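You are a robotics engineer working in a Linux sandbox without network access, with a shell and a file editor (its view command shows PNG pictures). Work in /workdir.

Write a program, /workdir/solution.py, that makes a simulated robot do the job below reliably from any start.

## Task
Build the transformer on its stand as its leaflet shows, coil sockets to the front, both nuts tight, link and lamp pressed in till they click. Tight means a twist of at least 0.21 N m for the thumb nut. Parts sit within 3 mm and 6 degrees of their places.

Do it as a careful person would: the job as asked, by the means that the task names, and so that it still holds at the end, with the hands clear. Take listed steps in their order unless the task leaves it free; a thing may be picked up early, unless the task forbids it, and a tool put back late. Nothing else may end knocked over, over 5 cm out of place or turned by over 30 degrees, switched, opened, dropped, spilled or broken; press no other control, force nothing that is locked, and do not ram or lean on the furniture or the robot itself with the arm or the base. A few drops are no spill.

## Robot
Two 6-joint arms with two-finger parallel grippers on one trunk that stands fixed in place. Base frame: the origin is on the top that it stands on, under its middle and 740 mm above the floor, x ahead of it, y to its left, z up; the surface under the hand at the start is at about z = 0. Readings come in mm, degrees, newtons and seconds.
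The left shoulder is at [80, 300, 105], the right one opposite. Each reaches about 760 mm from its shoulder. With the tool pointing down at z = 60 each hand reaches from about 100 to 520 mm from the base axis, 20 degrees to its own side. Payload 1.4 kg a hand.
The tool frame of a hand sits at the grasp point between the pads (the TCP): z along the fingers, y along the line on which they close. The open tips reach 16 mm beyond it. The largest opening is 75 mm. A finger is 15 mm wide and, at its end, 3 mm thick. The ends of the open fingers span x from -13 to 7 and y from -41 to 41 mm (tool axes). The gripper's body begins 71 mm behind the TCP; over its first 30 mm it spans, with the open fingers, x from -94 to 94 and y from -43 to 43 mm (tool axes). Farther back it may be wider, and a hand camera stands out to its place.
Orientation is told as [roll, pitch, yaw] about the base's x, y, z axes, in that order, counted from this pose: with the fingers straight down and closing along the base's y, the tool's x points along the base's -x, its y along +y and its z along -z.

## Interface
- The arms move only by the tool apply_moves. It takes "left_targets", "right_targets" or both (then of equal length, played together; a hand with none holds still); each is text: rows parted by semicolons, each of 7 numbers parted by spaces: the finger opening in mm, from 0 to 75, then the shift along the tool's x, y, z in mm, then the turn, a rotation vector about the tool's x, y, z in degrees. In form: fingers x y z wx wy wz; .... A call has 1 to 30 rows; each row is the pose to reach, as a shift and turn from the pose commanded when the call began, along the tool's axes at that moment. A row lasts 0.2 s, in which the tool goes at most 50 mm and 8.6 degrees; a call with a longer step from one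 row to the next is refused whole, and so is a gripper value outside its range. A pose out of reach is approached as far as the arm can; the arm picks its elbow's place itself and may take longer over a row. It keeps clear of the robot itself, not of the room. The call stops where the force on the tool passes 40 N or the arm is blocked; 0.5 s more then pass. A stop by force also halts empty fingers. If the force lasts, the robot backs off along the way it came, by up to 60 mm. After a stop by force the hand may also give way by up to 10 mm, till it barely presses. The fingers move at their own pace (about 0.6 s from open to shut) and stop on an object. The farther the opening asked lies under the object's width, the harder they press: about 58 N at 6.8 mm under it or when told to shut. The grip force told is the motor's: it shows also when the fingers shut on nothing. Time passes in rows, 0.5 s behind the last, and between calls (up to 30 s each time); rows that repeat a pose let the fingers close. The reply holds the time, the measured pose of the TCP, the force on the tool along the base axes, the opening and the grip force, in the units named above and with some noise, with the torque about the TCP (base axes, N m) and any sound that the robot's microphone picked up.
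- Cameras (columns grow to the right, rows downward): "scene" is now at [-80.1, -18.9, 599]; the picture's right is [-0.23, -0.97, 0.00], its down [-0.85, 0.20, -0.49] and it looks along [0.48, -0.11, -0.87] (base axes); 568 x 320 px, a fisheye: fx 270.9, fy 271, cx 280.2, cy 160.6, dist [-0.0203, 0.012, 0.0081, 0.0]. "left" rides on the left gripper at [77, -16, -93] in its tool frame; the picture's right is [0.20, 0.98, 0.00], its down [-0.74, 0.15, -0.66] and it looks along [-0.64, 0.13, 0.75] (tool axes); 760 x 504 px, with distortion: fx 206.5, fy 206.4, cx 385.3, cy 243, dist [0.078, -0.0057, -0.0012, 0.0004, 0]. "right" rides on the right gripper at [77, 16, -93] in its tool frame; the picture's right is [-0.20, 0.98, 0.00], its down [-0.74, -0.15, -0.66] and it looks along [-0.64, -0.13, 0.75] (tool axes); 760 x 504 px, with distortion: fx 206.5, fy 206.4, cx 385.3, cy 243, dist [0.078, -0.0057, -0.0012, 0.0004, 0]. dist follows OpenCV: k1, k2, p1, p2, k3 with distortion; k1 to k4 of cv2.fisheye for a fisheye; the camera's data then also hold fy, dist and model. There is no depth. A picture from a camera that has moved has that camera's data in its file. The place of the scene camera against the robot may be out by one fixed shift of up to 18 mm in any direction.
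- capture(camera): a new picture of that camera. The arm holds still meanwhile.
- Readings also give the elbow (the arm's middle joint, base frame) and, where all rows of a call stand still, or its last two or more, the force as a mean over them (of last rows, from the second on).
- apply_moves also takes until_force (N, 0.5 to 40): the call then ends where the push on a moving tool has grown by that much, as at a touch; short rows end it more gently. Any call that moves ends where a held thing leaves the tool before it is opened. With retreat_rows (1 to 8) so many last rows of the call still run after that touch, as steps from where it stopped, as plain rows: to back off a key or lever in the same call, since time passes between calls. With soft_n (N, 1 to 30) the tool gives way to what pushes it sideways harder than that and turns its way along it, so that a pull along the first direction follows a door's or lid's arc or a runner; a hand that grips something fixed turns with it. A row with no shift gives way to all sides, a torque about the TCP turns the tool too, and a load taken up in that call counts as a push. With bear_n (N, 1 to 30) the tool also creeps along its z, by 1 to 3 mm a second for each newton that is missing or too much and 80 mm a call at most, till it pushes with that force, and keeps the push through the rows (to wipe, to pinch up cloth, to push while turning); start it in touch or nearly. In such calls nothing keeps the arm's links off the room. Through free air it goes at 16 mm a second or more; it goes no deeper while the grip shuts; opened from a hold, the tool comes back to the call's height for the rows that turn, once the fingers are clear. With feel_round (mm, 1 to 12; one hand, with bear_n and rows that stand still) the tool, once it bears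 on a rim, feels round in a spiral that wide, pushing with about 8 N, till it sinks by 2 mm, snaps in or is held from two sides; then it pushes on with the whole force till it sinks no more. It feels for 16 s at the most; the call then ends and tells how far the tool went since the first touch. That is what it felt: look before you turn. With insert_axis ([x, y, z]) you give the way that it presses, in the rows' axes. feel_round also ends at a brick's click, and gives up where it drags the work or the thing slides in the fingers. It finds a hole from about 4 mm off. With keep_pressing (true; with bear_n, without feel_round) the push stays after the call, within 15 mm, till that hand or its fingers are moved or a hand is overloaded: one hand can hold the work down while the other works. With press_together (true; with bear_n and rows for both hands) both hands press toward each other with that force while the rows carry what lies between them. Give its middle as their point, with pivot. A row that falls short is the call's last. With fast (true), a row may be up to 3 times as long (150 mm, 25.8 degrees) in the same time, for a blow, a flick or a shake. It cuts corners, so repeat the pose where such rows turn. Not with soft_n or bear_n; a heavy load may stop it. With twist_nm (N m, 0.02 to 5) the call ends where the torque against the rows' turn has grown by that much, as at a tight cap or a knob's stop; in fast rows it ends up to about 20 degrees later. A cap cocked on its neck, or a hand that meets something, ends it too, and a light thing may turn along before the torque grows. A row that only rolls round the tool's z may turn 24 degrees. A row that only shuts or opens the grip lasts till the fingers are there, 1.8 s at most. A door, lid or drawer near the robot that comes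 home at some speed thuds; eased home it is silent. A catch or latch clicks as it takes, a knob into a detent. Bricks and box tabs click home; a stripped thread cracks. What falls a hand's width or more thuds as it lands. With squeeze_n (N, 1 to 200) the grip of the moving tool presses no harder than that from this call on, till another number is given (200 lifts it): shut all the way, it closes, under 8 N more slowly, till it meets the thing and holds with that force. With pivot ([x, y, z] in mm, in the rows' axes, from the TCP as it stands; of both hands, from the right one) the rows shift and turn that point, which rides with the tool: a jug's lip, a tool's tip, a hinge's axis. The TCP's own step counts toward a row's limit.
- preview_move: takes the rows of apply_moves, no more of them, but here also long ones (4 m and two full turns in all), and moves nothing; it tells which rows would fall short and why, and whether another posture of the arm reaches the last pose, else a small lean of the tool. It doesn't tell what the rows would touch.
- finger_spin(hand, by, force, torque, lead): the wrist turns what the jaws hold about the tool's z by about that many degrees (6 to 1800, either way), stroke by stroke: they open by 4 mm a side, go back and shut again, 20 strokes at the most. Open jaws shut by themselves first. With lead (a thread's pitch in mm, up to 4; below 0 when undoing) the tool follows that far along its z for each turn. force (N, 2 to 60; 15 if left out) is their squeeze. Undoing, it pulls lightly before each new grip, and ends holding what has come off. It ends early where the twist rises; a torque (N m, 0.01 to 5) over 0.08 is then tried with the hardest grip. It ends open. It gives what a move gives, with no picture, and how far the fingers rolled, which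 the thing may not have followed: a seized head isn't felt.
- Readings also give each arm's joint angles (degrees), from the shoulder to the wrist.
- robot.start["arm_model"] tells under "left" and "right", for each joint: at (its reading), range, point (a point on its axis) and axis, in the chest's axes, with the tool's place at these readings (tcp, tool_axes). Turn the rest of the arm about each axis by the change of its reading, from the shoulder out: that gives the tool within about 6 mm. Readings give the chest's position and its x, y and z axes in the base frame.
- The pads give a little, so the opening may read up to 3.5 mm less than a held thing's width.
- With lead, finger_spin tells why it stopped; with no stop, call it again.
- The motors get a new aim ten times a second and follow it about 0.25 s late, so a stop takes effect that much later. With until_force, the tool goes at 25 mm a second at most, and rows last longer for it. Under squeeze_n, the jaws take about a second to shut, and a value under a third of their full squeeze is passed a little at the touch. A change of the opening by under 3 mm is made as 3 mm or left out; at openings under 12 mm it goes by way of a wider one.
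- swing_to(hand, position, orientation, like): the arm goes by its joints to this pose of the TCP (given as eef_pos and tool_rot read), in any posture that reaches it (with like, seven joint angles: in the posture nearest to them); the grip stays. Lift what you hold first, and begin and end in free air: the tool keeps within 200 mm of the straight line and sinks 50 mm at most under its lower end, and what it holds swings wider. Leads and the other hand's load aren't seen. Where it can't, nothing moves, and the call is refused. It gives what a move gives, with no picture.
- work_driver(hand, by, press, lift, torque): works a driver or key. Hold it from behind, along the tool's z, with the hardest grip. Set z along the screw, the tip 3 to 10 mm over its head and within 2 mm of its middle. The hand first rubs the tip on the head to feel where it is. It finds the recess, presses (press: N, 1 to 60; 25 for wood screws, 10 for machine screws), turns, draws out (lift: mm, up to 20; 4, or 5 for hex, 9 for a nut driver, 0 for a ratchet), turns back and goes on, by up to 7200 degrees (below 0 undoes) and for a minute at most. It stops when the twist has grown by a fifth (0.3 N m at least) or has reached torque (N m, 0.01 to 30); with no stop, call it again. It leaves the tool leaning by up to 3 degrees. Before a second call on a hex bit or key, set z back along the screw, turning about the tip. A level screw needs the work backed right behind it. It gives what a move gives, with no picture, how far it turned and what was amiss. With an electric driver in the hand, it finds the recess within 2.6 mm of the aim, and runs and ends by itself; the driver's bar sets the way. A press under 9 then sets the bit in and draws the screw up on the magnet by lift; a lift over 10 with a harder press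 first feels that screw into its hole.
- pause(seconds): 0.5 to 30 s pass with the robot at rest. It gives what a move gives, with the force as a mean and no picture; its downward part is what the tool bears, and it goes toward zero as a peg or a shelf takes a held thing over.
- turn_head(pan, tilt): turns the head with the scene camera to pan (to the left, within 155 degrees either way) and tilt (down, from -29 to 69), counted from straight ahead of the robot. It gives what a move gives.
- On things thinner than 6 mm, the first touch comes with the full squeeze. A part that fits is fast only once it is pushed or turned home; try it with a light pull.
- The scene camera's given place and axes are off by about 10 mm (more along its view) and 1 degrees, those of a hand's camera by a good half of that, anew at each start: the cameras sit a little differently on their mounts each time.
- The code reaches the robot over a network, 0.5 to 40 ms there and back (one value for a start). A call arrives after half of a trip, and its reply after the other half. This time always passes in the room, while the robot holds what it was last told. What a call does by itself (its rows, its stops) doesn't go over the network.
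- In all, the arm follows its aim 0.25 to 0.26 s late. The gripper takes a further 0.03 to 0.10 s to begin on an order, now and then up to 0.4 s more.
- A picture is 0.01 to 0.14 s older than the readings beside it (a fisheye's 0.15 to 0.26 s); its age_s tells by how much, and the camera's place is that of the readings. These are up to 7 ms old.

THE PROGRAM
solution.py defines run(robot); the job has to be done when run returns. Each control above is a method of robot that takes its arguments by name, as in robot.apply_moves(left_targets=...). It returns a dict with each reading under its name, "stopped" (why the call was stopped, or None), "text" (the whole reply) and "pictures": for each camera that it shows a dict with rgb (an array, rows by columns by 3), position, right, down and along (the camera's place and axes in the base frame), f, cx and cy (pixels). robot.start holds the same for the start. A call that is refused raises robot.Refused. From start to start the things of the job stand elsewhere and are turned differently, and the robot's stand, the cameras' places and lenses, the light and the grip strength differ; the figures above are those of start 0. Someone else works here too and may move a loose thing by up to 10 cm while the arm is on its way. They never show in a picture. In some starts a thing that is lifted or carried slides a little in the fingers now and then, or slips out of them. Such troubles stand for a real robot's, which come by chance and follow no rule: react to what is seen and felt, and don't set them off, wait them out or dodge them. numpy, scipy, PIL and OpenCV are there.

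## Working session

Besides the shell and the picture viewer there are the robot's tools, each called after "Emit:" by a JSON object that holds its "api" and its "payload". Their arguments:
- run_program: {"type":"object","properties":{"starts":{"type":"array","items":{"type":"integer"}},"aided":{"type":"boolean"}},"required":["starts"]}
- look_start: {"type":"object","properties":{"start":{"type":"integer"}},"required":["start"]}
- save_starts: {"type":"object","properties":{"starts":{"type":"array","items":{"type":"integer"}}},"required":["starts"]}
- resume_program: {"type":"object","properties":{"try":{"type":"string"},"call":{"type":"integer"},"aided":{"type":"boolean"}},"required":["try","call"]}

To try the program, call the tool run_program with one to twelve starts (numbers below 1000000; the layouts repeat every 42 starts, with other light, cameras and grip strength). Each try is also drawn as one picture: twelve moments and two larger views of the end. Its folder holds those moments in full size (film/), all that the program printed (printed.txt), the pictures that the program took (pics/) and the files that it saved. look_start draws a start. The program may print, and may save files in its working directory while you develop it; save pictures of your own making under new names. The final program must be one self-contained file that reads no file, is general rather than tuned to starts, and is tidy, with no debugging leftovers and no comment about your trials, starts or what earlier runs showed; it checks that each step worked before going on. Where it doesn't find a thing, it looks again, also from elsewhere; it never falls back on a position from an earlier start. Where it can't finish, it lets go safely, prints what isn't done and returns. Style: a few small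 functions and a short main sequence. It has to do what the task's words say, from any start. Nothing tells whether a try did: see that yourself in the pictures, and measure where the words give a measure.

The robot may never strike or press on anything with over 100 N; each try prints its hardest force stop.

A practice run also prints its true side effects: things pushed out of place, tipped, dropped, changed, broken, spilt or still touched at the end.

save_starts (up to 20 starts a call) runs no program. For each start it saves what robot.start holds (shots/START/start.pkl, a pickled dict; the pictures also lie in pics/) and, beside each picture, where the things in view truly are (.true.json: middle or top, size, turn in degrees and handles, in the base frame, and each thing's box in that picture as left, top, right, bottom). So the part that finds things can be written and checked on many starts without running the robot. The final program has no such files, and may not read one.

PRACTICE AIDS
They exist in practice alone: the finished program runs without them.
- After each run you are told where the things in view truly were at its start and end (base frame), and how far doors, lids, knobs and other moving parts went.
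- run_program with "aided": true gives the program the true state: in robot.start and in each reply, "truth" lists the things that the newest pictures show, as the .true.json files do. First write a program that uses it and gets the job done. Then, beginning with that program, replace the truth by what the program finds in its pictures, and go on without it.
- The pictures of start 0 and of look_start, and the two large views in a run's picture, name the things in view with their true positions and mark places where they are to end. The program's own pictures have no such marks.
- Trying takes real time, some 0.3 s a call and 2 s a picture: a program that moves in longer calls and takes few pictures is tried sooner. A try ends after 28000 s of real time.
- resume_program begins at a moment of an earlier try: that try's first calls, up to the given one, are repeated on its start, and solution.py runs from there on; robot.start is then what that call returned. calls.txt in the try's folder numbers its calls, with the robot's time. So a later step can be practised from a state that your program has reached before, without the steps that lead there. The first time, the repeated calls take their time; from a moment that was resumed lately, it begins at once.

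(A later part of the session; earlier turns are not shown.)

Emit:
{"api": "run_program", "payload": {"starts": [11,40,18,4,15,3,7,35,33,1,8,21], "aided": true}}

```text
start 11: the program ran to its end; ended at 1286 s after 755 calls; force stops 0; side effects: none; picture: runs/025_start11/film.png
truly, at the start (base frame, mm): iron core middle [350.0, 127.0, 35.0], turned 65.0 degrees; red coil middle [165.0, -262.0, 23.0], turned -44.0 degrees; blue coil middle [140.0, 5.0, 23.0], turned -102.0 degrees; iron yoke middle [412.0, -294.0, 10.0], turned -136.0 degrees; clamp bar middle [63.0, -110.0, 6.0], turned -12.0 degrees; thumb nut middle [430.0, -83.0, 8.0], turned -17.0 degrees; thumb nut middle [220.0, -346.0, 8.0], turned 10.0 degrees; yellow bridging link middle [308.0, -302.0, 24.0], turned -85.0 degrees; white lamp block middle [371.0, -9.0, 8.0], turned -166.0 degrees; red patch lead middle [318.0, 295.0, 3.0]; small beech holder middle [311.0, -333.0, 10.0], turned -85.0 degrees; green patch lead middle [318.0, 217.0, 3.0]; red banana plug middle [211.0, 315.0, 6.0], turned -90.0 degrees; red banana plug middle [211.0, 275.0, 6.0], turned -90.0 degrees; green banana plug middle [211.0, 237.0, 6.0], turned -90.0 degrees; zero keycap middle [341.0, -491.0, 7.0], turned -120.0 degrees
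truly, at the end (base frame, mm): iron core middle [285.0, -120.0, 51.0], turned 89.0 degrees; red coil middle [275.0, -85.0, 59.0], turned -91.0 degrees; blue coil middle [274.0, -155.0, 59.0], turned -88.0 degrees; iron yoke middle [286.0, -120.0, 96.0], turned -90.0 degrees; clamp bar middle [285.0, -121.0, 112.0], turned -90.0 degrees; thumb nut middle [285.0, -44.0, 125.0], turned -44.0 degrees; thumb nut middle [285.0, -196.0, 125.0], turned 83.0 degrees; yellow bridging link middle [250.0, -84.0, 63.0], turned -90.0 degrees; white lamp block middle [249.0, -156.0, 72.0], turned 92.0 degrees; small beech holder middle [310.0, -333.0, 10.0], turned -84.0 degrees; three keycap middle [184.0, -544.0, 7.0], turned -67.0 degrees; five keycap middle [185.0, -491.0, 7.0], turned -114.0 degrees; equals keycap middle [238.0, -546.0, 7.0], turned -62.0 degrees; minus keycap middle [238.0, -488.0, 7.0], turned -70.0 degrees; six keycap middle [288.0, -546.0, 7.0], turned -94.0 degrees; seven keycap middle [287.0, -488.0, 7.0], turned -69.0 degrees

Mishap: the left arm has no clear way.
Mishap: the left arm has no clear way.
Mishap: the left arm has no clear way.
Mishap: the left arm has no clear way.
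Mishap: the left arm has no clear way.
Mishap: the left arm has no clear way.

  File "solution.py", line 1875, in body
    persist(assemble, cell, thing); cell.done.append(thing.name)
    ~~~~~~~^^^^^^^^^^^^^^^^^^^^^^^
  File "solution.py", line 1658, in persist
    raise Failed(reason)
<run_path>.Failed: the left arm has no clear way

core[ 0.2 0.1 -0.2] red[ 0.1 0.3 -0. ] blue[-0.5 -0.1 0.1] yoke[ 1. -0.3 -0.1] clamp[ 0.1 -0.9 0.8] link[-2.6 0.3 -1.2] lamp[-0.3 -1. -0.1] [0, 0, 0, 0, 0, 0, 0, 0, 0] 222/0.2 48/0.23 6/0.54 21/0.59 6/0.54 6/0.47
cpu 267 rss 516

start 40: the program ran to its end; ended at 1452 s after 850 calls; force stops 0; side effects: none; picture: runs/025_start40/film.png
truly, at the start (base frame, mm): iron core middle [146.0, -188.0, 35.0], turned -64.0 degrees; red coil middle [173.0, -331.0, 23.0], turned -103.0 degrees; blue coil middle [262.0, 43.0, 23.0], turned -95.0 degrees; iron yoke middle [455.0, -346.0, 10.0], turned 56.0 degrees; clamp bar middle [223.0, -136.0, 6.0], turned -81.0 degrees; thumb nut middle [452.0, 48.0, 8.0], turned -169.0 degrees; thumb nut middle [295.0, -362.0, 8.0], turned -133.0 degrees; yellow bridging link middle [358.0, -328.0, 24.0], turned -80.0 degrees; white lamp block middle [449.0, -43.0, 8.0], turned -166.0 degrees; red patch lead middle [368.0, 245.0, 3.0]; small beech holder middle [363.0, -358.0, 10.0], turned -80.0 degrees; green patch lead middle [368.0, 167.0, 3.0]; red banana plug middle [261.0, 265.0, 6.0], turned -90.0 degrees; red banana plug middle [261.0, 225.0, 6.0], turned -90.0 degrees; green banana plug middle [261.0, 187.0, 6.0], turned -90.0 degrees; green banana plug middle [261.0, 147.0, 6.0], turned -90.0 degrees
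truly, at the end (base frame, mm): iron core middle [335.0, -170.0, 51.0], turned -90.0 degrees; red coil middle [325.0, -135.0, 59.0], turned -90.0 degrees; blue coil middle [325.0, -205.0, 59.0], turned -90.0 degrees; iron yoke middle [336.0, -171.0, 96.0], turned 90.0 degrees; clamp bar middle [335.0, -171.0, 112.0], turned -90.0 degrees; thumb nut middle [335.0, -246.0, 125.0], turned 169.0 degrees; thumb nut middle [335.0, -94.0, 125.0], turned -154.0 degrees; yellow bridging link middle [300.0, -135.0, 63.0], turned -89.0 degrees; white lamp block middle [300.0, -206.0, 70.0], turned 89.0 degrees; five keycap middle [235.0, -541.0, 7.0], turned -114.0 degrees; three keycap middle [234.0, -594.0, 7.0], turned -67.0 degrees; minus keycap middle [288.0, -538.0, 7.0], turned -70.0 degrees; equals keycap middle [288.0, -596.0, 7.0], turned -62.0 degrees; seven keycap middle [337.0, -538.0, 7.0], turned -69.0 degrees; six keycap middle [338.0, -596.0, 7.0], turned -94.0 degrees; zero keycap middle [391.0, -541.0, 7.0], turned -120.0 degrees

Mishap: the yoke is not where it was.
DONE
core[ 0.3 0.2 -0.2] red[ 0.1 -0.3 -0.2] blue[ 0.4 -1.  0.4] yoke[ 1.1 -0.5 0.1] clamp[-0.2 -0.5 0. ] link[-3.6 0.5 -0.7] lamp[-3.9 -0.1 -1.5] [0, 0, 0, 0, 0, 0, 0, 0, 0] 138/0.19 36/0.15 9/0.48 30/0.66 6/0.63 42/0.59 9/0.78 6/0.47
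cpu 292 rss 394

start 18: the program ran to its end; ended at 1388 s after 772 calls; force stops 0; side effects: none; picture: runs/025_start18/film.png
truly, at the start (base frame, mm): iron core middle [423.0, 78.0, 35.0], turned -20.0 degrees; red coil middle [188.0, -270.0, 23.0], turned -83.0 degrees; blue coil middle [282.0, 39.0, 23.0], turned -59.0 degrees; iron yoke middle [184.0, -172.0, 10.0], turned 56.0 degrees; clamp bar middle [483.0, -264.0, 6.0], turned -80.0 degrees; thumb nut middle [375.0, 13.0, 8.0], turned -67.0 degrees; yellow bridging link middle [299.0, -376.0, 6.0], turned -19.0 degrees; white lamp block middle [390.0, -281.0, 8.0], turned 92.0 degrees; red patch lead middle [368.0, 245.0, 3.0]; small beech holder middle [380.0, -355.0, 10.0], turned -90.0 degrees; green patch lead middle [368.0, 167.0, 3.0]; red banana plug middle [261.0, 265.0, 6.0], turned -90.0 degrees; red banana plug middle [261.0, 225.0, 6.0], turned -90.0 degrees; green banana plug middle [261.0, 187.0, 6.0], turned -90.0 degrees; green banana plug middle [261.0, 147.0, 6.0], turned -90.0 degrees; half adder chart middle [629.0, 410.0, 133.0], turned -90.0 degrees
truly, at the end (base frame, mm): iron core middle [335.0, -170.0, 51.0], turned -90.0 degrees; red coil middle [324.0, -134.0, 59.0], turned -90.0 degrees; blue coil middle [324.0, -204.0, 59.0], turned -90.0 degrees; iron yoke middle [336.0, -169.0, 96.0], turned -90.0 degrees; clamp bar middle [335.0, -170.0, 112.0], turned -91.0 degrees; thumb nut middle [335.0, -94.0, 125.0], turned -70.0 degrees; thumb nut middle [335.0, -246.0, 125.0], turned -8.0 degrees; yellow bridging link middle [299.0, -134.0, 63.0], turned 90.0 degrees; white lamp block middle [299.0, -205.0, 70.0], turned 89.0 degrees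; five keycap middle [235.0, -541.0, 7.0], turned -114.0 degrees; three keycap middle [234.0, -594.0, 7.0], turned -67.0 degrees; minus keycap middle [288.0, -538.0, 7.0], turned -70.0 degrees; equals keycap middle [288.0, -596.0, 7.0], turned -62.0 degrees; seven keycap middle [337.0, -538.0, 7.0], turned -69.0 degrees; six keycap middle [338.0, -596.0, 7.0], turned -94.0 degrees; zero keycap middle [391.0, -541.0, 7.0], turned -120.0 degrees

Mishap: the right arm was stopped: stopped in row 7 (right hand): the held thing left the tool; the commanded pose is now the measured one.
Mishap: the right arm was stopped: stopped in row 7 (right hand): the held thing left the tool; the commanded pose is now the measured one.
Mishap: the right arm was stopped: stopped in row 6 (right hand): the held thing left the tool; the commanded pose is now the measured one.
DONE
core[-0.1 0.6 -0.4] red[0.3 0.2 0.4] blue[ 0.2 -0.5 0.2] yoke[ 0.7 0.2 -0.1] clamp[ 0.3 -0.6 -0.1] link[-0.1 0.4 -1.6] lamp[-0.5 -0.9 -2.4] [0, 0, 0, 2, 0, 0, 0, 0, 0] 30/0.2 18/0.3 24/0.53 45/0.57 6/0.48 6/0.63
cpu 292 rss 390

start 4: the program ran to its end; ended at 1452 s after 584 calls; force stops 0; side effects: none; picture: runs/025_start4/film.png
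truly, at the start (base frame, mm): iron core middle [453.0, 78.0, 35.0], turned -42.0 degrees; red coil middle [248.0, -181.0, 23.0], turned 59.0 degrees; blue coil middle [149.0, 40.0, 23.0], turned -91.0 degrees; iron yoke middle [138.0, -171.0, 10.0], turned -76.0 degrees; clamp bar middle [471.0, -73.0, 6.0], turned -89.0 degrees; thumb nut middle [296.0, 129.0, 8.0], turned 90.0 degrees; thumb nut middle [289.0, -317.0, 8.0], turned 21.0 degrees; yellow bridging link middle [410.0, -218.0, 24.0], turned -88.0 degrees; white lamp block middle [411.0, -324.0, 8.0], turned -88.0 degrees; green patch lead middle [368.0, 267.0, 3.0]; red patch lead middle [368.0, 345.0, 3.0]; small beech holder middle [411.0, -249.0, 10.0], turned -88.0 degrees; green banana plug middle [261.0, 287.0, 6.0], turned -90.0 degrees; red banana plug middle [261.0, 325.0, 6.0], turned -90.0 degrees; green banana plug middle [261.0, 247.0, 6.0], turned -90.0 degrees; red banana plug middle [261.0, 365.0, 6.0], turned -90.0 degrees
truly, at the end (base frame, mm): iron core middle [335.0, -70.0, 51.0], turned -90.0 degrees; red coil middle [325.0, -35.0, 59.0], turned -90.0 degrees; blue coil middle [324.0, -105.0, 59.0], turned -90.0 degrees; iron yoke middle [336.0, -69.0, 96.0], turned -90.0 degrees; clamp bar middle [335.0, -69.0, 112.0], turned -90.0 degrees; thumb nut middle [335.0, 6.0, 126.0], turned -73.0 degrees; thumb nut middle [335.0, -146.0, 126.0], turned 172.0 degrees; yellow bridging link middle [410.0, -218.0, 24.0], turned -88.0 degrees; white lamp block middle [411.0, -324.0, 8.0], turned -88.0 degrees; small beech holder middle [411.0, -249.0, 10.0], turned -88.0 degrees; seven keycap middle [337.0, -438.0, 7.0], turned -69.0 degrees; minus keycap middle [288.0, -438.0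, 7.0], turned -70.0 degrees; zero keycap middle [391.0, -441.0, 7.0], turned -120.0 degrees; five keycap middle [235.0, -441.0, 7.0], turned -114.0 degrees; six keycap middle [338.0, -496.0, 7.0], turned -94.0 degrees; equals keycap middle [288.0, -496.0, 7.0], turned -62.0 degrees

Mishap: the right arm was stopped: stopped in row 5 (right hand): the held thing left the tool; the commanded pose is now the measured one.
Mishap: the fingers missed the right nut.
Mishap: the right nut is nowhere in sight.
Mishap: the right nut is nowhere in sight.
Mishap: the right nut is nowhere in sight.
Mishap: the right nut is not where it was.
ile "solution.py", line 1875, in body
    persist(assemble, cell, thing); cell.done.append(thing.name)
    ~~~~~~~^^^^^^^^^^^^^^^^^^^^^^^
  File "solution.py", line 1658, in persist
    raise Failed(reason)
<run_path>.Failed: the right nut is not where it was

core[ 0. -0.5 -0.2] red[0.4 0.4 0.1] blue[-0.3 -0.1 0.5] yoke[1.1 1. 0. ] clamp[0.3 0.7 0.6] [0, 1, 0, 0, 0, 0, 0]
cpu 500 rss 492

start 15: the program ran to its end; ended at 1348 s after 791 calls; force stops 0; side effects: none; picture: runs/025_start15/film.png
truly, at the start (base frame, mm): iron core middle [468.0, 166.0, 35.0], turned 14.0 degrees; red coil middle [188.0, -233.0, 23.0], turned -56.0 degrees; blue coil middle [209.0, 92.0, 23.0], turned -97.0 degrees; iron yoke middle [440.0, 73.0, 10.0], turned 157.0 degrees; clamp bar middle [461.0, -91.0, 6.0], turned -90.0 degrees; thumb nut middle [280.0, 166.0, 8.0], turned 111.0 degrees; thumb nut middle [271.0, -246.0, 8.0], turned 42.0 degrees; yellow bridging link middle [433.0, -247.0, 24.0], turned -102.0 degrees; white lamp block middle [413.0, -76.0, 8.0], turned 4.0 degrees; small beech holder middle [426.0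, -277.0, 10.0], turned -102.0 degrees; green patch lead middle [368.0, 267.0, 3.0]; red patch lead middle [368.0, 345.0, 3.0]; green banana plug middle [261.0, 287.0, 6.0], turned -90.0 degrees; red banana plug middle [261.0, 325.0, 6.0], turned -90.0 degrees; green banana plug middle [261.0, 247.0, 6.0], turned -90.0 degrees; red banana plug middle [261.0, 365.0, 6.0], turned -90.0 degrees
truly, at the end (base frame, mm): iron core middle [335.0, -70.0, 51.0], turned 90.0 degrees; red coil middle [324.0, -35.0, 59.0], turned -90.0 degrees; blue coil middle [324.0, -105.0, 59.0], turned -90.0 degrees; iron yoke middle [336.0, -72.0, 96.0], turned 90.0 degrees; clamp bar middle [336.0, -69.0, 112.0], turned -90.0 degrees; thumb nut middle [335.0, -146.0, 125.0], turned 68.0 degrees; thumb nut middle [335.0, 6.0, 125.0], turned 150.0 degrees; yellow bridging link middle [299.0, -35.0, 63.0], turned -89.0 degrees; white lamp block middle [300.0, -105.0, 70.0], turned 90.0 degrees; three keycap middle [234.0, -494.0, 7.0], turned -67.0 degrees; five keycap middle [235.0, -441.0, 7.0], turned -114.0 degrees; equals keycap middle [288.0, -496.0, 7.0], turned -62.0 degrees; minus keycap middle [288.0, -438.0, 7.0], turned -70.0 degrees; six keycap middle [338.0, -496.0, 7.0], turned -94.0 degrees; seven keycap middle [337.0, -438.0, 7.0], turned -69.0 degrees; kit calculator case middle [340.0, -630.0, 18.0], turned -90.0 degrees

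Mishap: the lamp is not seen to sit in its place.
DONE
core[ 0.  0.3 -0.1] red[0.3 0.8 0. ] blue[-0.1 -0.2 0.5] yoke[ 0.9 -1.7 0.2] clamp[-0.1 -0.  0.1] link[-2.5 0.7 -1.1] lamp[-0.2 -0. -0.1] [0, 0, 0, 0, 0, 0, 2, 0, 0] 6/0.23 18/0.16 12/0.55 51/0.5 9/0.71 3/0.56
cpu 275 rss 397

start 3: the program ran to its end; ended at 1439 s after 775 calls; force stops 0; side effects: none; picture: runs/025_start3/film.png
truly, at the start (base frame, mm): iron core middle [375.0, 36.0, 35.0], turned 0.0 degrees; red coil middle [224.0, -233.0, 23.0], turned -77.0 degrees; blue coil middle [187.0, 96.0, 23.0], turned 138.0 degrees; iron yoke middle [386.0, -363.0, 10.0], turned -175.0 degrees; clamp bar middle [469.0, -207.0, 6.0], turned 116.0 degrees; thumb nut middle [482.0, 62.0, 8.0], turned 64.0 degrees; thumb nut middle [224.0, -306.0, 8.0], turned 132.0 degrees; yellow bridging link middle [334.0, -197.0, 6.0], turned -15.0 degrees; white lamp block middle [179.0, -158.0, 8.0], turned 176.0 degrees; small beech holder middle [372.0, -259.0, 10.0], turned -89.0 degrees; green patch lead middle [368.0, 267.0, 3.0]; red patch lead middle [368.0, 345.0, 3.0]; green banana plug middle [261.0, 287.0, 6.0], turned -90.0 degrees; red banana plug middle [261.0, 325.0, 6.0], turned -90.0 degrees; green banana plug middle [261.0, 247.0, 6.0], turned -90.0 degrees; red banana plug middle [261.0, 365.0, 6.0], turned -90.0 degrees
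truly, at the end (base frame, mm): iron core middle [335.0, -70.0, 51.0], turned -90.0 degrees; red coil middle [325.0, -35.0, 59.0], turned -90.0 degrees; blue coil middle [325.0, -105.0, 59.0], turned -90.0 degrees; iron yoke middle [335.0, -70.0, 96.0], turned -90.0 degrees; clamp bar middle [335.0, -71.0, 112.0], turned -90.0 degrees; thumb nut middle [335.0, -146.0, 125.0], turned 2.0 degrees; thumb nut middle [335.0, 6.0, 125.0], turned -161.0 degrees; yellow bridging link middle [300.0, -35.0, 63.0], turned 91.0 degrees; white lamp block middle [300.0, -106.0, 70.0], turned 88.0 degrees; three keycap middle [234.0, -494.0, 7.0], turned -67.0 degrees; five keycap middle [235.0, -441.0, 7.0], turned -114.0 degrees; equals keycap middle [288.0, -496.0, 7.0], turned -62.0 degrees; minus keycap middle [288.0, -438.0, 7.0], turned -70.0 degrees; six keycap middle [338.0, -496.0, 7.0], turned -94.0 degrees; kit calculator case middle [340.0, -630.0, 18.0], turned -90.0 degrees; seven keycap middle [337.0, -438.0, 7.0], turned -69.0 degrees
core 0.21x3
Mishap: the left nut is not where it was.
DONE
core[ 0.9 -0.2 -0.2] red[0.3 0.5 0.1] blue[-0.1 -0.1 0.1] yoke[-0.3 0.8 -0.1] clamp[ 0.8 -0.7 0.1] link[ 0.2 0.7 -1.5] lamp[ 1.2 -0.8 -2.3] [0, 0, 0, 0, 0, 0, 0, 0, 0] 120/0.15 42/0.16 9/0.52 42/0.46 3/0.48 3/0.53
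cpu 342 rss 425

start 7: the program ran to its end; ended at 1334 s after 832 calls; force stops 0; side effects: none; picture: runs/025_start7/film.png
truly, at the start (base frame, mm): iron core middle [342.0, 5.0, 35.0], turned 9.0 degrees; red coil middle [232.0, -425.0, 23.0], turned -76.0 degrees; blue coil middle [236.0, -90.0, 23.0], turned -137.0 degrees; iron yoke middle [463.0, -460.0, 10.0], turned 120.0 degrees; clamp bar middle [476.0, -302.0, 6.0], turned 75.0 degrees; thumb nut middle [380.0, -131.0, 8.0], turned 124.0 degrees; thumb nut middle [176.0, -506.0, 8.0], turned 129.0 degrees; yellow bridging link middle [317.0, -416.0, 6.0], turned 143.0 degrees; white lamp block middle [238.0, -348.0, 10.0], turned -179.0 degrees; red patch lead middle [368.0, 145.0, 3.0]; small beech holder middle [380.0, -455.0, 10.0], turned -90.0 degrees; red banana plug middle [261.0, 165.0, 6.0], turned -90.0 degrees; half adder chart middle [629.0, 310.0, 133.0], turned -90.0 degrees; transformer leaflet middle [628.0, -230.0, 133.0], turned -90.0 degrees; red banana plug middle [261.0, 125.0, 6.0], turned -90.0 degrees; green patch lead middle [368.0, 67.0, 3.0]
truly, at the end (base frame, mm): iron core middle [335.0, -270.0, 51.0], turned -90.0 degrees; red coil middle [325.0, -235.0, 59.0], turned -90.0 degrees; blue coil middle [325.0, -305.0, 59.0], turned -90.0 degrees; iron yoke middle [335.0, -270.0, 96.0], turned -90.0 degrees; clamp bar middle [336.0, -271.0, 112.0], turned -90.0 degrees; thumb nut middle [335.0, -194.0, 125.0], turned 154.0 degrees; thumb nut middle [335.0, -346.0, 125.0], turned -169.0 degrees; yellow bridging link middle [300.0, -235.0, 63.0], turned 91.0 degrees; white lamp block middle [300.0, -305.0, 70.0], turned 89.0 degrees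; five keycap middle [235.0, -641.0, 7.0], turned -114.0 degrees; minus keycap middle [288.0, -638.0, 7.0], turned -70.0 degrees; three keycap middle [234.0, -694.0, 7.0], turned -67.0 degrees; seven keycap middle [337.0, -638.0, 7.0], turned -69.0 degrees; small beech holder middle [380.0, -455.0, 10.0], turned -90.0 degrees; equals keycap middle [288.0, -696.0, 7.0], turned -62.0 degrees; six keycap middle [338.0, -696.0, 7.0], turned -94.0 degrees

Mishap: the red coil is not where it was.
Mishap: the right arm was stopped: stopped in row 4 (right hand): the held thing left the tool; the commanded pose is now the measured one.
Mishap: the right arm was stopped: stopped in row 5 (right hand): the held thing left the tool; the commanded pose is now the measured one.
Mishap: the lamp is not seen to sit in its place.
DONE
core[ 0.7 -0.1 0. ] red[0.1 1. 0.4] blue[ 0.2 -0.  0.5] yoke[-0.  0.4 -0. ] clamp[ 0.7 -1.2 0.3] link[-0.3 0.8 -1.6] lamp[-2.2 1.5 -0.4] [0, 0, 0, 0, 3, 0, 0, 0, 0] 162/0.19 60/0.17 6/0.45 78/0.6 6/0.63 6/0.49
cpu 251 rss 518

start 35: the program ran to its end; ended at 1319 s after 765 calls; force stops 0; side effects: none; picture: runs/025_start35/film.png
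truly, at the start (base frame, mm): iron core middle [163.0, 12.0, 35.0], turned -31.0 degrees; red coil middle [219.0, -241.0, 23.0], turned -98.0 degrees; blue coil middle [221.0, 127.0, 23.0], turned -89.0 degrees; iron yoke middle [457.0, -343.0, 10.0], turned 121.0 degrees; clamp bar middle [462.0, -52.0, 6.0], turned -95.0 degrees; thumb nut middle [412.0, 126.0, 8.0], turned 9.0 degrees; thumb nut middle [301.0, -288.0, 8.0], turned -90.0 degrees; yellow bridging link middle [382.0, -234.0, 24.0], turned -104.0 degrees; white lamp block middle [342.0, -181.0, 8.0], turned -90.0 degrees; small beech holder middle [375.0, -264.0, 10.0], turned -104.0 degrees; green patch lead middle [368.0, 267.0, 3.0]; red patch lead middle [368.0, 345.0, 3.0]; green banana plug middle [261.0, 287.0, 6.0], turned -90.0 degrees; red banana plug middle [261.0, 325.0, 6.0], turned -90.0 degrees; green banana plug middle [261.0, 247.0, 6.0], turned -90.0 degrees; red banana plug middle [261.0, 365.0, 6.0], turned -90.0 degrees
truly, at the end (base frame, mm): iron core middle [335.0, -70.0, 51.0], turned 90.0 degrees; red coil middle [324.0, -35.0, 59.0], turned -90.0 degrees; blue coil middle [324.0, -105.0, 59.0], turned -90.0 degrees; iron yoke middle [336.0, -70.0, 96.0], turned -90.0 degrees; clamp bar middle [336.0, -71.0, 112.0], turned -90.0 degrees; thumb nut middle [335.0, -146.0, 125.0], turned 13.0 degrees; thumb nut middle [335.0, 6.0, 125.0], turned -2.0 degrees; yellow bridging link middle [300.0, -34.0, 63.0], turned -90.0 degrees; white lamp block middle [299.0, -105.0, 70.0], turned 91.0 degrees; three keycap middle [234.0, -494.0, 7.0], turned -67.0 degrees; five keycap middle [235.0, -441.0, 7.0], turned -114.0 degrees; equals keycap middle [288.0, -496.0, 7.0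], turned -62.0 degrees; minus keycap middle [288.0, -438.0, 7.0], turned -70.0 degrees; six keycap middle [338.0, -496.0, 7.0], turned -94.0 degrees; kit calculator case middle [340.0, -630.0, 18.0], turned -90.0 degrees; seven keycap middle [337.0, -438.0, 7.0], turned -69.0 degrees

Mishap: the blue coil is not where it was.
Mishap: the clamp bar is not seen to sit in its place.
DONE
core[ 0.2 0.4 -0.2] red[-0. -0.6 0.4] blue[ 0.8 -1.2 0.4] yoke[0.9 0. 0.1] clamp[-0.2 -2.1 0.2] clamp[ 0.8 -1.3 0.2] link[-2.5 0.8 -1.1] lamp[-0.3 -0.6 -1.3] [0, 0, 0, 0, 0, 0, 0, 0, 1, 0] 126/0.17 12/0.17 18/0.61 21/0.45 3/0.46 9/0.55
cpu 279 rss 396

start 33: the program ran to its end; ended at 1481 s after 781 calls; force stops 0; side effects: none; picture: runs/025_start33/film.png
truly, at the start (base frame, mm): iron core middle [367.0, 165.0, 35.0], turned -139.0 degrees; red coil middle [178.0, -182.0, 23.0], turned -98.0 degrees; blue coil middle [274.0, 117.0, 23.0], turned -82.0 degrees; iron yoke middle [465.0, -267.0, 10.0], turned 117.0 degrees; clamp bar middle [169.0, 5.0, 6.0], turned 96.0 degrees; thumb nut middle [476.0, 22.0, 8.0], turned -84.0 degrees; thumb nut middle [360.0, -263.0, 8.0], turned 32.0 degrees; yellow bridging link middle [223.0, -252.0, 6.0], turned -175.0 degrees; white lamp block middle [252.0, -58.0, 8.0], turned 148.0 degrees; green patch lead middle [368.0, 267.0, 3.0]; red patch lead middle [368.0, 345.0, 3.0]; green banana plug middle [261.0, 287.0, 6.0], turned -90.0 degrees; red banana plug middle [261.0, 325.0, 6.0], turned -90.0 degrees; green banana plug middle [261.0, 247.0, 6.0], turned -90.0 degrees; small beech holder middle [260.0, -247.0, 10.0], turned -85.0 degrees; red banana plug middle [261.0, 365.0, 6.0], turned -90.0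 degrees
truly, at the end (base frame, mm): iron core middle [335.0, -70.0, 51.0], turned -91.0 degrees; red coil middle [325.0, -35.0, 59.0], turned -91.0 degrees; blue coil middle [324.0, -105.0, 59.0], turned -91.0 degrees; iron yoke middle [335.0, -70.0, 96.0], turned -90.0 degrees; clamp bar middle [335.0, -70.0, 112.0], turned 89.0 degrees; thumb nut middle [335.0, 6.0, 125.0], turned -92.0 degrees; thumb nut middle [335.0, -146.0, 125.0], turned 56.0 degrees; yellow bridging link middle [300.0, -34.0, 63.0], turned 90.0 degrees; white lamp block middle [299.0, -105.0, 70.0], turned 90.0 degrees; three keycap middle [234.0, -494.0, 7.0], turned -67.0 degrees; equals keycap middle [288.0, -496.0, 7.0], turned -62.0 degrees; five keycap middle [235.0, -441.0, 7.0], turned -114.0 degrees; minus keycap middle [288.0, -438.0, 7.0], turned -70.0 degrees; six keycap middle [338.0, -496.0, 7.0], turned -94.0 degrees; kit calculator case middle [340.0, -630.0, 18.0], turned -90.0 degrees; red banana plug middle [261.0, 365.0, 6.0], turned -90.0 degrees
core 0.33x3
Mishap: the left arm was stopped: stopped in row 6 (left hand): the held thing left the tool; the commanded pose is now the measured one.
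DONE
core[ 0.5 -0. -0.1] red[-0.1 0.9 -0. ] blue[-0.2 -0.1 0.2] yoke[ 0.4 0.8 -0.1] clamp[ 0.2 -0.6 0.4] link[ 0.4 -0.3 -1.5] lamp[-0.9 -1.6 -1.4] [0, 0, 0, 0, 0, 0, 0, 0, 1] 6/0.3 12/0.35 6/0.5 3/0.51
cpu 356 rss 410

start 1: the program ran to its end; ended at 1177 s after 716 calls; force stops 0; side effects: none; picture: runs/025_start1/film.png
truly, at the start (base frame, mm): iron core middle [422.0, -47.0, 35.0], turned 163.0 degrees; red coil middle [202.0, -414.0, 23.0], turned 124.0 degrees; blue coil middle [257.0, -107.0, 23.0], turned -132.0 degrees; iron yoke middle [418.0, -553.0, 10.0], turned 5.0 degrees; clamp bar middle [469.0, -228.0, 6.0], turned -94.0 degrees; thumb nut middle [341.0, -116.0, 8.0], turned 93.0 degrees; thumb nut middle [202.0, -498.0, 8.0], turned 52.0 degrees; yellow bridging link middle [309.0, -431.0, 24.0], turned -86.0 degrees; white lamp block middle [213.0, -301.0, 8.0], turned 60.0 degrees; five keycap middle [235.0, -641.0, 7.0], turned -114.0 degrees; three keycap middle [234.0, -694.0, 7.0], turned -67.0 degrees; minus keycap middle [288.0, -638.0, 7.0], turned -70.0 degrees; equals keycap middle [288.0, -696.0, 7.0], turned -62.0 degrees; seven keycap middle [337.0, -638.0, 7.0], turned -69.0 degrees; red patch lead middle [368.0, 145.0, 3.0]; six keycap middle [338.0, -696.0, 7.0], turned -94.0 degrees
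truly, at the end (base frame, mm): iron core middle [335.0, -270.0, 51.0], turned 90.0 degrees; red coil middle [324.0, -235.0, 59.0], turned -90.0 degrees; blue coil middle [324.0, -305.0, 59.0], turned -90.0 degrees; iron yoke middle [336.0, -270.0, 96.0], turned 90.0 degrees; clamp bar middle [335.0, -270.0, 112.0], turned -90.0 degrees; thumb nut middle [335.0, -194.0, 125.0], turned 107.0 degrees; thumb nut middle [335.0, -346.0, 125.0], turned 101.0 degrees; yellow bridging link middle [300.0, -235.0, 63.0], turned -89.0 degrees; white lamp block middle [300.0, -305.0, 70.0], turned 88.0 degrees; five keycap middle [235.0, -641.0, 7.0], turned -114.0 degrees; small beech holder middle [311.0, -462.0, 10.0], turned -86.0 degrees; minus keycap middle [288.0, -638.0, 7.0], turned -70.0 degrees; three keycap middle [234.0, -694.0, 7.0], turned -67.0 degrees; seven keycap middle [337.0, -638.0, 7.0], turned -69.0 degrees; equals keycap middle [288.0, -696.0, 7.0], turned -62.0 degrees; six keycap middle [338.0, -696.0, 7.0], turned -94.0 degrees
holder 0.26x3
Mishap: the yoke is not where it was.
DONE
core[ 0.1 0.3 -0.2] red[ 0. -0.3 0.5] blue[ 0.3 -0.6 0.4] yoke[ 1. -1.1 -0.1] clamp[ 0.2 -1.  0.3] link[-1.4 1.1 -0.7] lamp[ 0.3 0.6 -1.6] [0, 0, 0, 2, 0, 0, 0, 0, 0] 162/0.14 102/0.15 6/0.56 42/0.56 6/0.67 6/0.49
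cpu 230 rss 374

start 8: the program ran to its end; ended at 1449 s after 783 calls; force stops 0; side effects: none; picture: runs/025_start8/film.png
truly, at the start (base frame, mm): iron core middle [435.0, 109.0, 35.0], turned -68.0 degrees; red coil middle [253.0, -240.0, 23.0], turned -111.0 degrees; blue coil middle [160.0, 17.0, 23.0], turned -89.0 degrees; iron yoke middle [443.0, -294.0, 10.0], turned 77.0 degrees; clamp bar middle [472.0, -77.0, 6.0], turned -84.0 degrees; thumb nut middle [350.0, 144.0, 8.0], turned 86.0 degrees; thumb nut middle [314.0, -324.0, 8.0], turned 169.0 degrees; yellow bridging link middle [330.0, -238.0, 6.0], turned -155.0 degrees; white lamp block middle [86.0, -89.0, 8.0], turned -58.0 degrees; small beech holder middle [380.0, -255.0, 10.0], turned -90.0 degrees; green patch lead middle [368.0, 267.0, 3.0]; red patch lead middle [368.0, 345.0, 3.0]; green banana plug middle [261.0, 287.0, 6.0], turned -90.0 degrees; red banana plug middle [261.0, 325.0, 6.0], turned -90.0 degrees; green banana plug middle [261.0, 247.0, 6.0], turned -90.0 degrees; zero keycap middle [391.0, -441.0, 7.0], turned -120.0 degrees
truly, at the end (base frame, mm): iron core middle [335.0, -70.0, 51.0], turned -90.0 degrees; red coil middle [325.0, -35.0, 59.0], turned -91.0 degrees; blue coil middle [324.0, -104.0, 59.0], turned -91.0 degrees; iron yoke middle [335.0, -70.0, 96.0], turned 90.0 degrees; clamp bar middle [335.0, -71.0, 112.0], turned -90.0 degrees; thumb nut middle [335.0, 6.0, 125.0], turned 121.0 degrees; thumb nut middle [335.0, -146.0, 125.0], turned 147.0 degrees; yellow bridging link middle [300.0, -34.0, 63.0], turned 91.0 degrees; white lamp block middle [299.0, -105.0, 70.0], turned 88.0 degrees; three keycap middle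 [234.0, -494.0, 7.0], turned -67.0 degrees; five keycap middle [235.0, -441.0, 7.0], turned -114.0 degrees; equals keycap middle [288.0, -496.0, 7.0], turned -62.0 degrees; minus keycap middle [288.0, -438.0, 7.0], turned -70.0 degrees; six keycap middle [338.0, -496.0, 7.0], turned -94.0 degrees; red banana plug middle [261.0, 365.0, 6.0], turned -90.0 degrees; kit calculator case middle [340.0, -630.0, 18.0], turned -90.0 degrees

Mishap: the blue coil is not where it was.
Mishap: the right arm's move is out of reach.
Mishap: the lamp is not seen to sit in its place.
DONE
core[ 0.1 0.5 -0.3] red[-0.8 -0.  0.1] blue[-0.6 -0.3 0.3] yoke[0. 0. 0.1] clamp[ 0.3 -1.1 0.5] link[ 0.9 0.1 -1.5] lamp[-0.9 -0.7 -0.2] [0, 0, 0, 0, 0, 0, 0, 0, 0] 78/0.22 60/0.14 9/0.47 72/0.47 6/0.83 6/0.47
cpu 317 rss 432

start 21: the program ran to its end; ended at 1429 s after 867 calls; force stops 0; side effects: none; picture: runs/025_start21/film.png
truly, at the start (base frame, mm): iron core middle [105.0, 7.0, 35.0], turned -60.0 degrees; red coil middle [262.0, -239.0, 23.0], turned -91.0 degrees; blue coil middle [195.0, 39.0, 23.0], turned 10.0 degrees; iron yoke middle [471.0, -342.0, 10.0], turned 179.0 degrees; clamp bar middle [472.0, -150.0, 6.0], turned 92.0 degrees; thumb nut middle [308.0, 132.0, 8.0], turned 17.0 degrees; thumb nut middle [284.0, -299.0, 8.0], turned 84.0 degrees; yellow bridging link middle [332.0, -219.0, 6.0], turned -178.0 degrees; white lamp block middle [182.0, -196.0, 8.0], turned 84.0 degrees; green patch lead middle [368.0, 267.0, 3.0]; small beech holder middle [380.0, -255.0, 10.0], turned -90.0 degrees; red patch lead middle [368.0, 345.0, 3.0]; green banana plug middle [261.0, 287.0, 6.0], turned -90.0 degrees; red banana plug middle [261.0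, 325.0, 6.0], turned -90.0 degrees; green banana plug middle [261.0, 247.0, 6.0], turned -90.0 degrees; red banana plug middle [261.0, 365.0, 6.0], turned -90.0 degrees
truly, at the end (base frame, mm): iron core middle [335.0, -70.0, 51.0], turned 90.0 degrees; red coil middle [324.0, -35.0, 59.0], turned -90.0 degrees; blue coil middle [324.0, -105.0, 59.0], turned -90.0 degrees; iron yoke middle [335.0, -72.0, 96.0], turned -90.0 degrees; clamp bar middle [336.0, -70.0, 112.0], turned 90.0 degrees; thumb nut middle [335.0, -146.0, 125.0], turned -23.0 degrees; thumb nut middle [335.0, 6.0, 125.0], turned -171.0 degrees; yellow bridging link middle [299.0, -35.0, 63.0], turned 91.0 degrees; white lamp block middle [300.0, -105.0, 70.0], turned 89.0 degrees; three keycap middle [234.0, -494.0, 7.0], turned -67.0 degrees; five keycap middle [235.0, -441.0, 7.0], turned -114.0 degrees; equals keycap middle [288.0, -496.0, 7.0], turned -62.0 degrees; minus keycap middle [288.0, -438.0, 7.0], turned -70.0 degrees; six keycap middle [338.0, -496.0, 7.0], turned -94.0 degrees; kit calculator case middle [340.0, -630.0, 18.0], turned -90.0 degrees; seven keycap middle [337.0, -438.0, 7.0], turned -69.0 degrees

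Mishap: the core is not seen to sit in its place.
Mishap: the red coil is not where it was.
DONE
core[-0.3 0.6 -0.3] red[ 1.2 0.7 -0. ] blue[ 0.3 -0.  0.3] yoke[-0.1 -1.3 -0. ] clamp[0.3 0.6 0.2] link[ 0.5 -0.5 -1.3] lamp[ 3.2 -1.3 -2.3] [1, 0, 0, 0, 0, 0, 4, 0, 0] 234/0.19 78/0.14 6/0.56 72/0.48 3/0.47 6/0.49
cpu 283 rss 388
```

```bash
cd /workdir; grep -v "^settle\|^stroke" runs/025_start11/notes.txt | cut -c1-200 | tail -50; echo ------; grep -v "^settle" runs/025_start4/notes.txt | awk '/^ck left/{p=1} p' | cut -c1-200 | grep -v "^stroke 0 " | head -150
```

```text
press 12 [-0.15 -0.57  0.06 -0.36  0.15  0.23] [-0.7, 0.8, 11.5]
press 15 [-0.08 -1.07 -0.63 -0.36  0.05  0.26] [-1.9, 0.5, 13.9]
said ['heard: snap']
press 18 [-0.8  -1.95 -1.62 -0.44  0.16  0.28] [-2.5, 1.7, 16.4]
ck link 726
plan lamp 50.0 left 0 [ -0.    -1.     0.     0.71  -0.    -0.71 -10.25   0.    32.75] 0.0 True
look 77 left 0.52 413 fix [0.25 0.15 0.03]
track lamp 0.57 50 0.57 [ 0.43 -0.03  1.35  0.33  0.28  0.03]
look 78 left 0.51 337 fix [ 0.13 -0.22  0.29]
track lamp 0.72 55 0.59 [-0.02 -0.07 -0.6  -0.   -0.41  0.06]
width 28.9
grip 0.75 [-0.25  0.06 -0.14  0.05  0.79  0.05]
look 79 left 0.52 431 fix [-0.13  0.03 -0.6 ]
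suits 29.21762682163338
grip 0.76 [-0.03  0.1   0.26 -0.18 -0.3  -0.04]
look 80 left 0.63 590 fix [ 0.15 -0.07  0.56]
track blue coil 0.85 65 1.0 [-0.12 -0.2   0.01  0.14  0.11  0.06]
miss [-1.92  1.09  7.75 -1.75  1.08  7.7 ]
grip 0.79 [-0.13  0.06  0.23 -0.06 -0.13 -0.06]
look 81 left 0.60 561 fix [ 0.01 -0.29  0.84]
track blue coil 0.82 66 1.0 [-0.09 -0.03  0.01  0.02  0.09 -0.01]
miss [ 0.09  0.27  0.03  0.04  0.27 -0.06]
lower 16.2 0 [ 0.15  0.38 16.21]
lower 10.2 0 [-0.05 -2.05 13.99]
lower 11.0 1 [ 0.39 -1.64 13.63]
lower 7.1 1 [ 0.44 -1.22  9.82]
lower 3.3 1 [ 0.32 -1.01  6.43]
lower 2 1 [ 0.31 -1.08  5.32]
inserted lamp 0
look 82 left 0.60 581 fix [-0.18  0.01  0.34]
track lamp 0.73 51 0.4 [-0.34 -0.97 -0.14  0.12  0.02  0.71]
seated lamp [-0.34 -0.97 -0.14  0.12  0.02  0.71]
pressing lamp 12.79362622828948 right 0.0 35.0
mishap the left arm has no clear way
ck mishap755 755
pressing lamp 12.79362622828948 right 0.0 35.0
mishap the left arm has no clear way
ck mishap755 755
pressing lamp 12.79362622828948 right 0.0 35.0
mishap the left arm has no clear way
ck mishap755 755
pressing lamp 12.79362622828948 right 0.0 35.0
mishap the left arm has no clear way
ck mishap755 755
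pressing lamp 12.79362622828948 right 0.0 35.0
mishap the left arm has no clear way
ck mishap755 755
pressing lamp 12.79362622828948 right 0.0 35.0
mishap the left arm has no clear way
ck mishap755 755
------
ck left 410
plan right nut 17.0 right 0 [-0.87  0.5   0.    0.13  0.22 -0.97 -2.2  -3.81 23.92] 0.0 True
look 65 right 0.00 0 fix [0. 0. 0.]
track right nut 0.63 42 0.91 [ 0.6   0.27  0.16 -0.28 -0.04  0.  ]
look 66 right 0.00 0 fix [0. 0. 0.]
track right nut 0.63 42 0.89 [ 0.11  0.25  0.01  0.08 -0.15  0.01]
width 27.0
grip 0.55 [-0.14  0.55  0.25 -0.23  0.13 -0.06]
look 67 right 0.00 0 fix [0. 0. 0.]
suits 6.82686658112874
said ['stopped in row 5 (right hand): the held thing left the tool; the commanded pose is now the measured one']
mishap the right arm was stopped: stopped in row 5 (right hand): the held thing left the tool; the commanded pose is now the measured one
ck mishap421 421
find right nut 0 None 0
look 68 right 0.00 0 fix [0. 0. 0.]
find right nut 0.5 [ 251.55 -313.5    -0.27] 0
plan right nut 18.0 right 0 [-0.87  0.5   0.    0.13  0.22 -0.97 -2.2  -3.81 23.92] 0.0 True
look 69 right 0.76 117 fix [-0.26  0.23  0.05]
track right nut 0.51 34 0.55 [-3.02 -2.   -0.03 -0.18 -0.01 -0.09]
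look 70 right 0.72 81 fix [-0.29  0.26  0.09]
track right nut 0.46 32 0.51 [-0.11 -0.1   0.05 -0.21  0.15  0.01]
width 26.7
grip 0.58 [-0.25  0.24 -0.43 -0.15 -0.09 -0.01]
look 71 right 0.84 113 fix [-0.33  0.1   0.04]
suits 7.095668706142581
grip 0.6 [ 0.06  0.04 -0.14  0.03 -0.07 -0.02]
look 72 right 0.70 604 fix [-0.3  -0.17  0.05]
miss [-0.23 -1.2   9.01 -0.23 -1.2   9.01]
grip 0.59 [ 0.12  0.04 -0.13  0.02 -0.03 -0.01]
look 73 right 0.70 614 fix [-0.51  0.08  0.12]
miss [-0.42  0.28  0.74 -0.42  0.28  0.74]
lower 19.4 0 [ 0.11  0.6  19.43]
lower 13.4 0 [ 0.27 -0.36 14.03]
lower 7.5 0 [ 0.23 -0.05  7.72]
lower 6 0 [0.11 0.13 5.41]
inserted right nut 0
look 74 right 0.68 536 fix [-0.28  0.09  0.16]
gap 0.18 4.98
look 75 right 0.64 552 fix [-0.27 -0.1   0.1 ]
gap 0.16 5.06
mishap the fingers missed the right nut
ck mishap462 462
look 76 right 0.62 575 fix [-0.22 -0.06 -0.03]
track right nut 0.21 15 0.01 [-0.94 -3.17 -0.46  0.37 -0.1   0.02]
find right nut 0.25 [424.89 -55.56  -0.03] 0
look 77 right 0.50 389 fix [ 0.11  0.59 -0.32]
find right nut 0.0 None 0
look 78 right 0.61 403 fix [-0.18  0.21  0.33]
find right nut 0.0 None 0
look 79 right 0.62 222 fix [-0.18 -0.25 -0.02]
find right nut 0.0 None 0
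look 80 right 0.42 314 fix [0. 0. 0.]
find right nut 0.22 [ 229.39 -422.3    -0.08] 0
look 81 right 0.66 463 fix [-0.02  0.21  0.03]
find right nut 0.0 None 0
look 82 left 0.75 254 fix [-0.1  -0.07 -0.  ]
find right nut 0.01 [ 432.38 -284.15   -0.03] 0
look 83 left 0.59 472 fix [ 0.07 -0.11  0.38]
find right nut 0.0 None 0
look 84 left 0.87 64 fix [-0.09 -0.13  0.17]
find right nut 0.0 None 0
look 85 right 0.48 497 fix [-0.13 -0.24  0.24]
find right nut 0.0 None 0
look 86 right 0.63 548 fix [ 0.1  -0.   -0.08]
find right nut 0.0 None 0
look 87 left 0.68 243 fix [-0.39  0.06 -0.15]
find right nut 0.0 None 0
look 88 right 0.58 486 fix [-0.22  0.07 -0.11]
mishap the right nut is nowhere in sight
ck mishap500 500
look 89 right 0.53 129 fix [-0.18  0.2  -0.04]
track right nut 0.23 16 0.18 [-3.7  -3.88 -0.45  0.3  -0.31 -0.01]
find right nut 0.22 [438.61 -91.96  -0.05] 0
look 90 left 0.74 55 fix [0. 0. 0.]
find right nut 0.0 None 0
look 91 right 0.54 553 fix [0.24 0.62 0.13]
find right nut 0.0 None 0
look 92 right 0.61 290 fix [-0.12  0.1   0.36]
find right nut 0.0 None 0
look 93 left 0.53 503 fix [ 0.01 -0.16  0.23]
find right nut 0.01 [ 432.85 -303.08    0.02] 0
look 94 left 0.65 191 fix [ 0.27 -0.18  0.22]
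find right nut 0.01 [ 432.85 -303.08    0.02] 0
look 95 left 0.63 701 fix [-0.04  0.15  0.  ]
find right nut 0.01 [ 408.12 -221.86   -0.01] 0
look 96 left 0.65 486 fix [ 0.19 -0.04  0.23]
find right nut 0.0 None 0
look 97 right 0.54 283 fix [-0.08  0.11  0.03]
find right nut 0.0 None 0
look 98 right 0.62 529 fix [ 0.13 -0.24  0.1 ]
find right nut 0.0 None 0
look 99 right 0.58 616 fix [-0.11 -0.09 -0.03]
find right nut 0.0 None 0
look 100 left 0.59 546 fix [ 0.08 -0.01  0.14]
find right nut 0.0 [362.4   -2.08  14.96] 0
look 101 right 0.70 217 fix [-0.16  0.22 -0.24]
mishap the right nut is nowhere in sight
ck mishap540 540
look 102 right 0.47 362 fix [-0.08  0.29  0.19]
track right nut 0.28 18 -0.35 [-2.63 -5.75 -0.39  0.35  0.05  0.06]
find right nut 0.0 None 0
look 103 right 0.69 291 fix [-0.14  0.17  0.05]
find right nut 0.25 [426.78 -22.66  -0.01] 0
look 104 right 0.73 98 fix [ 0.13 -0.11  0.17]
find right nut 0.0 None 0
look 105 right 0.63 641 fix [-0.14  0.13  0.33]
find right nut 0.0 None 0
look 106 left 0.69 403 fix [-0.07  0.25  0.13]
find right nut 0.0 None 0
look 107 left 0.31 245 fix [0. 0. 0.]
find right nut 0.0 None 0
look 108 right 0.59 595 fix [ 0.22 -0.06 -0.  ]
find right nut 0.0 None 0
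look 109 left 0.63 154 fix [-0.02 -0.28  0.19]
find right nut 0.0 None 0
look 110 left 0.64 306 fix [-0.68  0.3  -0.24]
find right nut 0.0 None 0
look 111 left 0.62 595 fix [-0.38  0.02  0.09]
find right nut 0.03 [ 407.46 -223.76   -0.03] 0
look 112 left 0.57 577 fix [ 0.05  0.13 -0.36]
find right nut 0.0 None 0
look 113 right 0.56 392 fix [0.01 0.06 0.28]
find right nut 0.0 None 0
look 114 left 0.73 701 fix [-0.67  0.59 -0.62]
mishap the right nut is nowhere in sight
ck mishap577 577
look 115 left 0.69 504 fix [ 0.16 -0.3   0.21]
track right nut 0.25 18 -0.06 [ 0.75  2.99 -0.54 -0.46 -0.06  0.12]
find right nut 0.55 [ 336.66 -314.41    0.04] 0
plan right nut 20.0 right 0 [-0.97  0.26 -0.    0.13  0.48 -0.87 -1.62 -6.04 18.33] 0.0 True
look 116 right 0.57 445 fix [ 0.11  0.3  -0.17]
track right nut 0.05 3 -0.2 [ 0.21  0.13  0.01 -0.    0.03 -0.  ]
mishap the right nut is not where it was
ck mishap584 584
```

```bash
cd /workdir; cat dev/lib.py dev/z2.py dev/z4.py
```

```text
import glob,pickle,json,sys,time
for _f in sorted(glob.glob('/workdir/src/[a-y]_*.py')): exec(compile(open(_f).read(),_f,'exec'))
np.set_printoptions(precision=2,suppress=True,linewidth=170)
def load(s): return pickle.load(open(f'/workdir/shots/{s}/start.pkl','rb'))
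def truth_pose(x):
    n=x['name']; c=x['centre']; y=x.get('yaw',0)
    kind=[k for k in('core','coil','yoke','bar','nut','link','lamp','holder') if k in n.split()]
    if not kind: return None
    kind=kind[0]; T=pose(c)@turn(2,y-90)
    if kind=='coil': return n.split()[0],pose((c[0],c[1],c[2]-23))@turn(2,y+90)@shift(10.5,0,0)
    if x['tilt']>45: T=T@turn(1,90)
    T=T@shift(0,0,-x['size'][2]/2)
    if kind=='nut': T[2,3]-=.5
    return kind,T
def truth(s):
    out={}
    for f in sorted(glob.glob(f'/workdir/shots/{s}/pics/*.true.json')):
        for x in json.load(open(f))['things']:
            p=truth_pose(x)
            if p: out[(p[0],tuple(x['centre']))]=p
    return list(out.values())
SH=dict(core=CORE,yoke=YOKE,bar=BAR,nut=NUT,link=LINK,lamp=LAMP,holder=HOLDER,red=coil_shape('red'),blue=coil_shape('blue'),stand=STAND)
def draw(view,items,scale=1,gam=.7,flip=False):
    im=cv2.resize((255*(view.picture['rgb']/255.)**gam).astype(np.uint8),None,fx=scale,fy=scale,interpolation=cv2.INTER_CUBIC)
    for m,T in items:
        for u in view.edges(m,T,[b for b in items if b[1] is not T])[1]:
            x,y=((u+.5)*scale-.5).round().astype(int); im[y,x]=(0,255,0)
    return im[::-1,::-1].copy() if flip else im
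def sheet(ims,cols,name='s'):
    ims=list(ims); h=max(i.shape[0] for i in ims); w=max(i.shape[1] for i in ims)
    ims=[np.pad(i,((0,h-i.shape[0]),(0,w-i.shape[1]),(0,0))) for i in ims]
    while len(ims)%cols: ims.append(ims[0]*0)
    cv2.imwrite(f'/workdir/pics/{name}.png',np.vstack([np.hstack(ims[i:i+cols]) for i in range(0,len(ims),cols)])[...,::-1])
STANDS=pickle.load(open('/workdir/dev/stands.pkl','rb'))
def true_stand(s):
    p=STANDS[s%42][:2,3]; return shift(round((p[0]-335.5)/50)*50+335.5,round((p[1]+70)/50)*50-70,0)
def log_of(run):
    f=open(f'/workdir/runs/{run}/log.pkl','rb'); L=[]
    while True:
        try: l=pickle.load(f)
        except Exception: return L
        if isinstance(l,list): return l
        L.append(l)
def view_of(l):
    hand=inv(l[7]); r=[(FINGER_SHAPE, hand @ np.diag([1, s, 1, 1]) @ shift(y=l[6] / 2)) for s in pm(1)] + [(PALM_SHAPE, hand)]
    v=View(l[2],l[3],r); v.table=l[4]; v.side=l[1]; return v
def survey_of(run):
    L=log_of(run); end=[l for l in L if l[0]=='end'][0]; V=[view_of(l) for l in L if l[0]=='look' and l[8]]
    for v,p in zip(V,end[3]): v.pose=p
    s=int(run.split('start')[1]); W=end[1]@inv(true_stand(s))
    return V,end[1],[(k,W@T) for k,T in truth(s%42)],end
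def cell_of(run,label):
    g=globals(); src=open('/workdir/src/z_dev.py').read(); 
    if 'restore' not in g:
        exec(src[src.index('def restore'):src.index('def truth_pose')],g)
    class R: pass
    return restore(R,f'/workdir/runs/{run}/ck_{label}.pkl')
def note(*a): pass
exec(open('/workdir/dev/lib.py').read())
run,which,b,a=sys.argv[1],int(sys.argv[2]),int(sys.argv[3]),int(sys.argv[4])
L=log_of(run); idx=[i for i,l in enumerate(L) if l[0]=='mishap']
i=idx[which]
for l in L[i-b:i+a]:
    if l[0]=='move': print('mv',l[1][0],'want',l[2].round(1),'cmd-q',(l[3]-l[4]).round(1),'want-q',(l[2]-l[4]).round(1),l[7][:3,3].round(1),l[9][l[1]+'_contact_force'],l[9][l[1]+'_width'])
    elif l[0]=='look': print('look',round(l[9],2))
    else: print(*[str(x)[:170] for x in l])
exec(open('/workdir/dev/lib.py').read())
run=sys.argv[1]; L=log_of(run); looks=[l for l in L if l[0]=='look']; ims=[]
for k in map(int,sys.argv[2:]):
    l=looks[k]; v=view_of(l)
    name={'core':'core','red coil':'red','blue coil':'blue','yoke':'yoke','clamp bar':'bar','left nut':'nut','right nut':'nut'}
    items=[(SH[name.get(n,n)],T) for n,T in l[12]]
    if l[11]: items.append((SH[name.get(l[11][0],l[11][0])],l[3]@inv(l[7])@inv(l[11][1])))
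    ims.append(draw(v,items))
sheet(ims,2)
```

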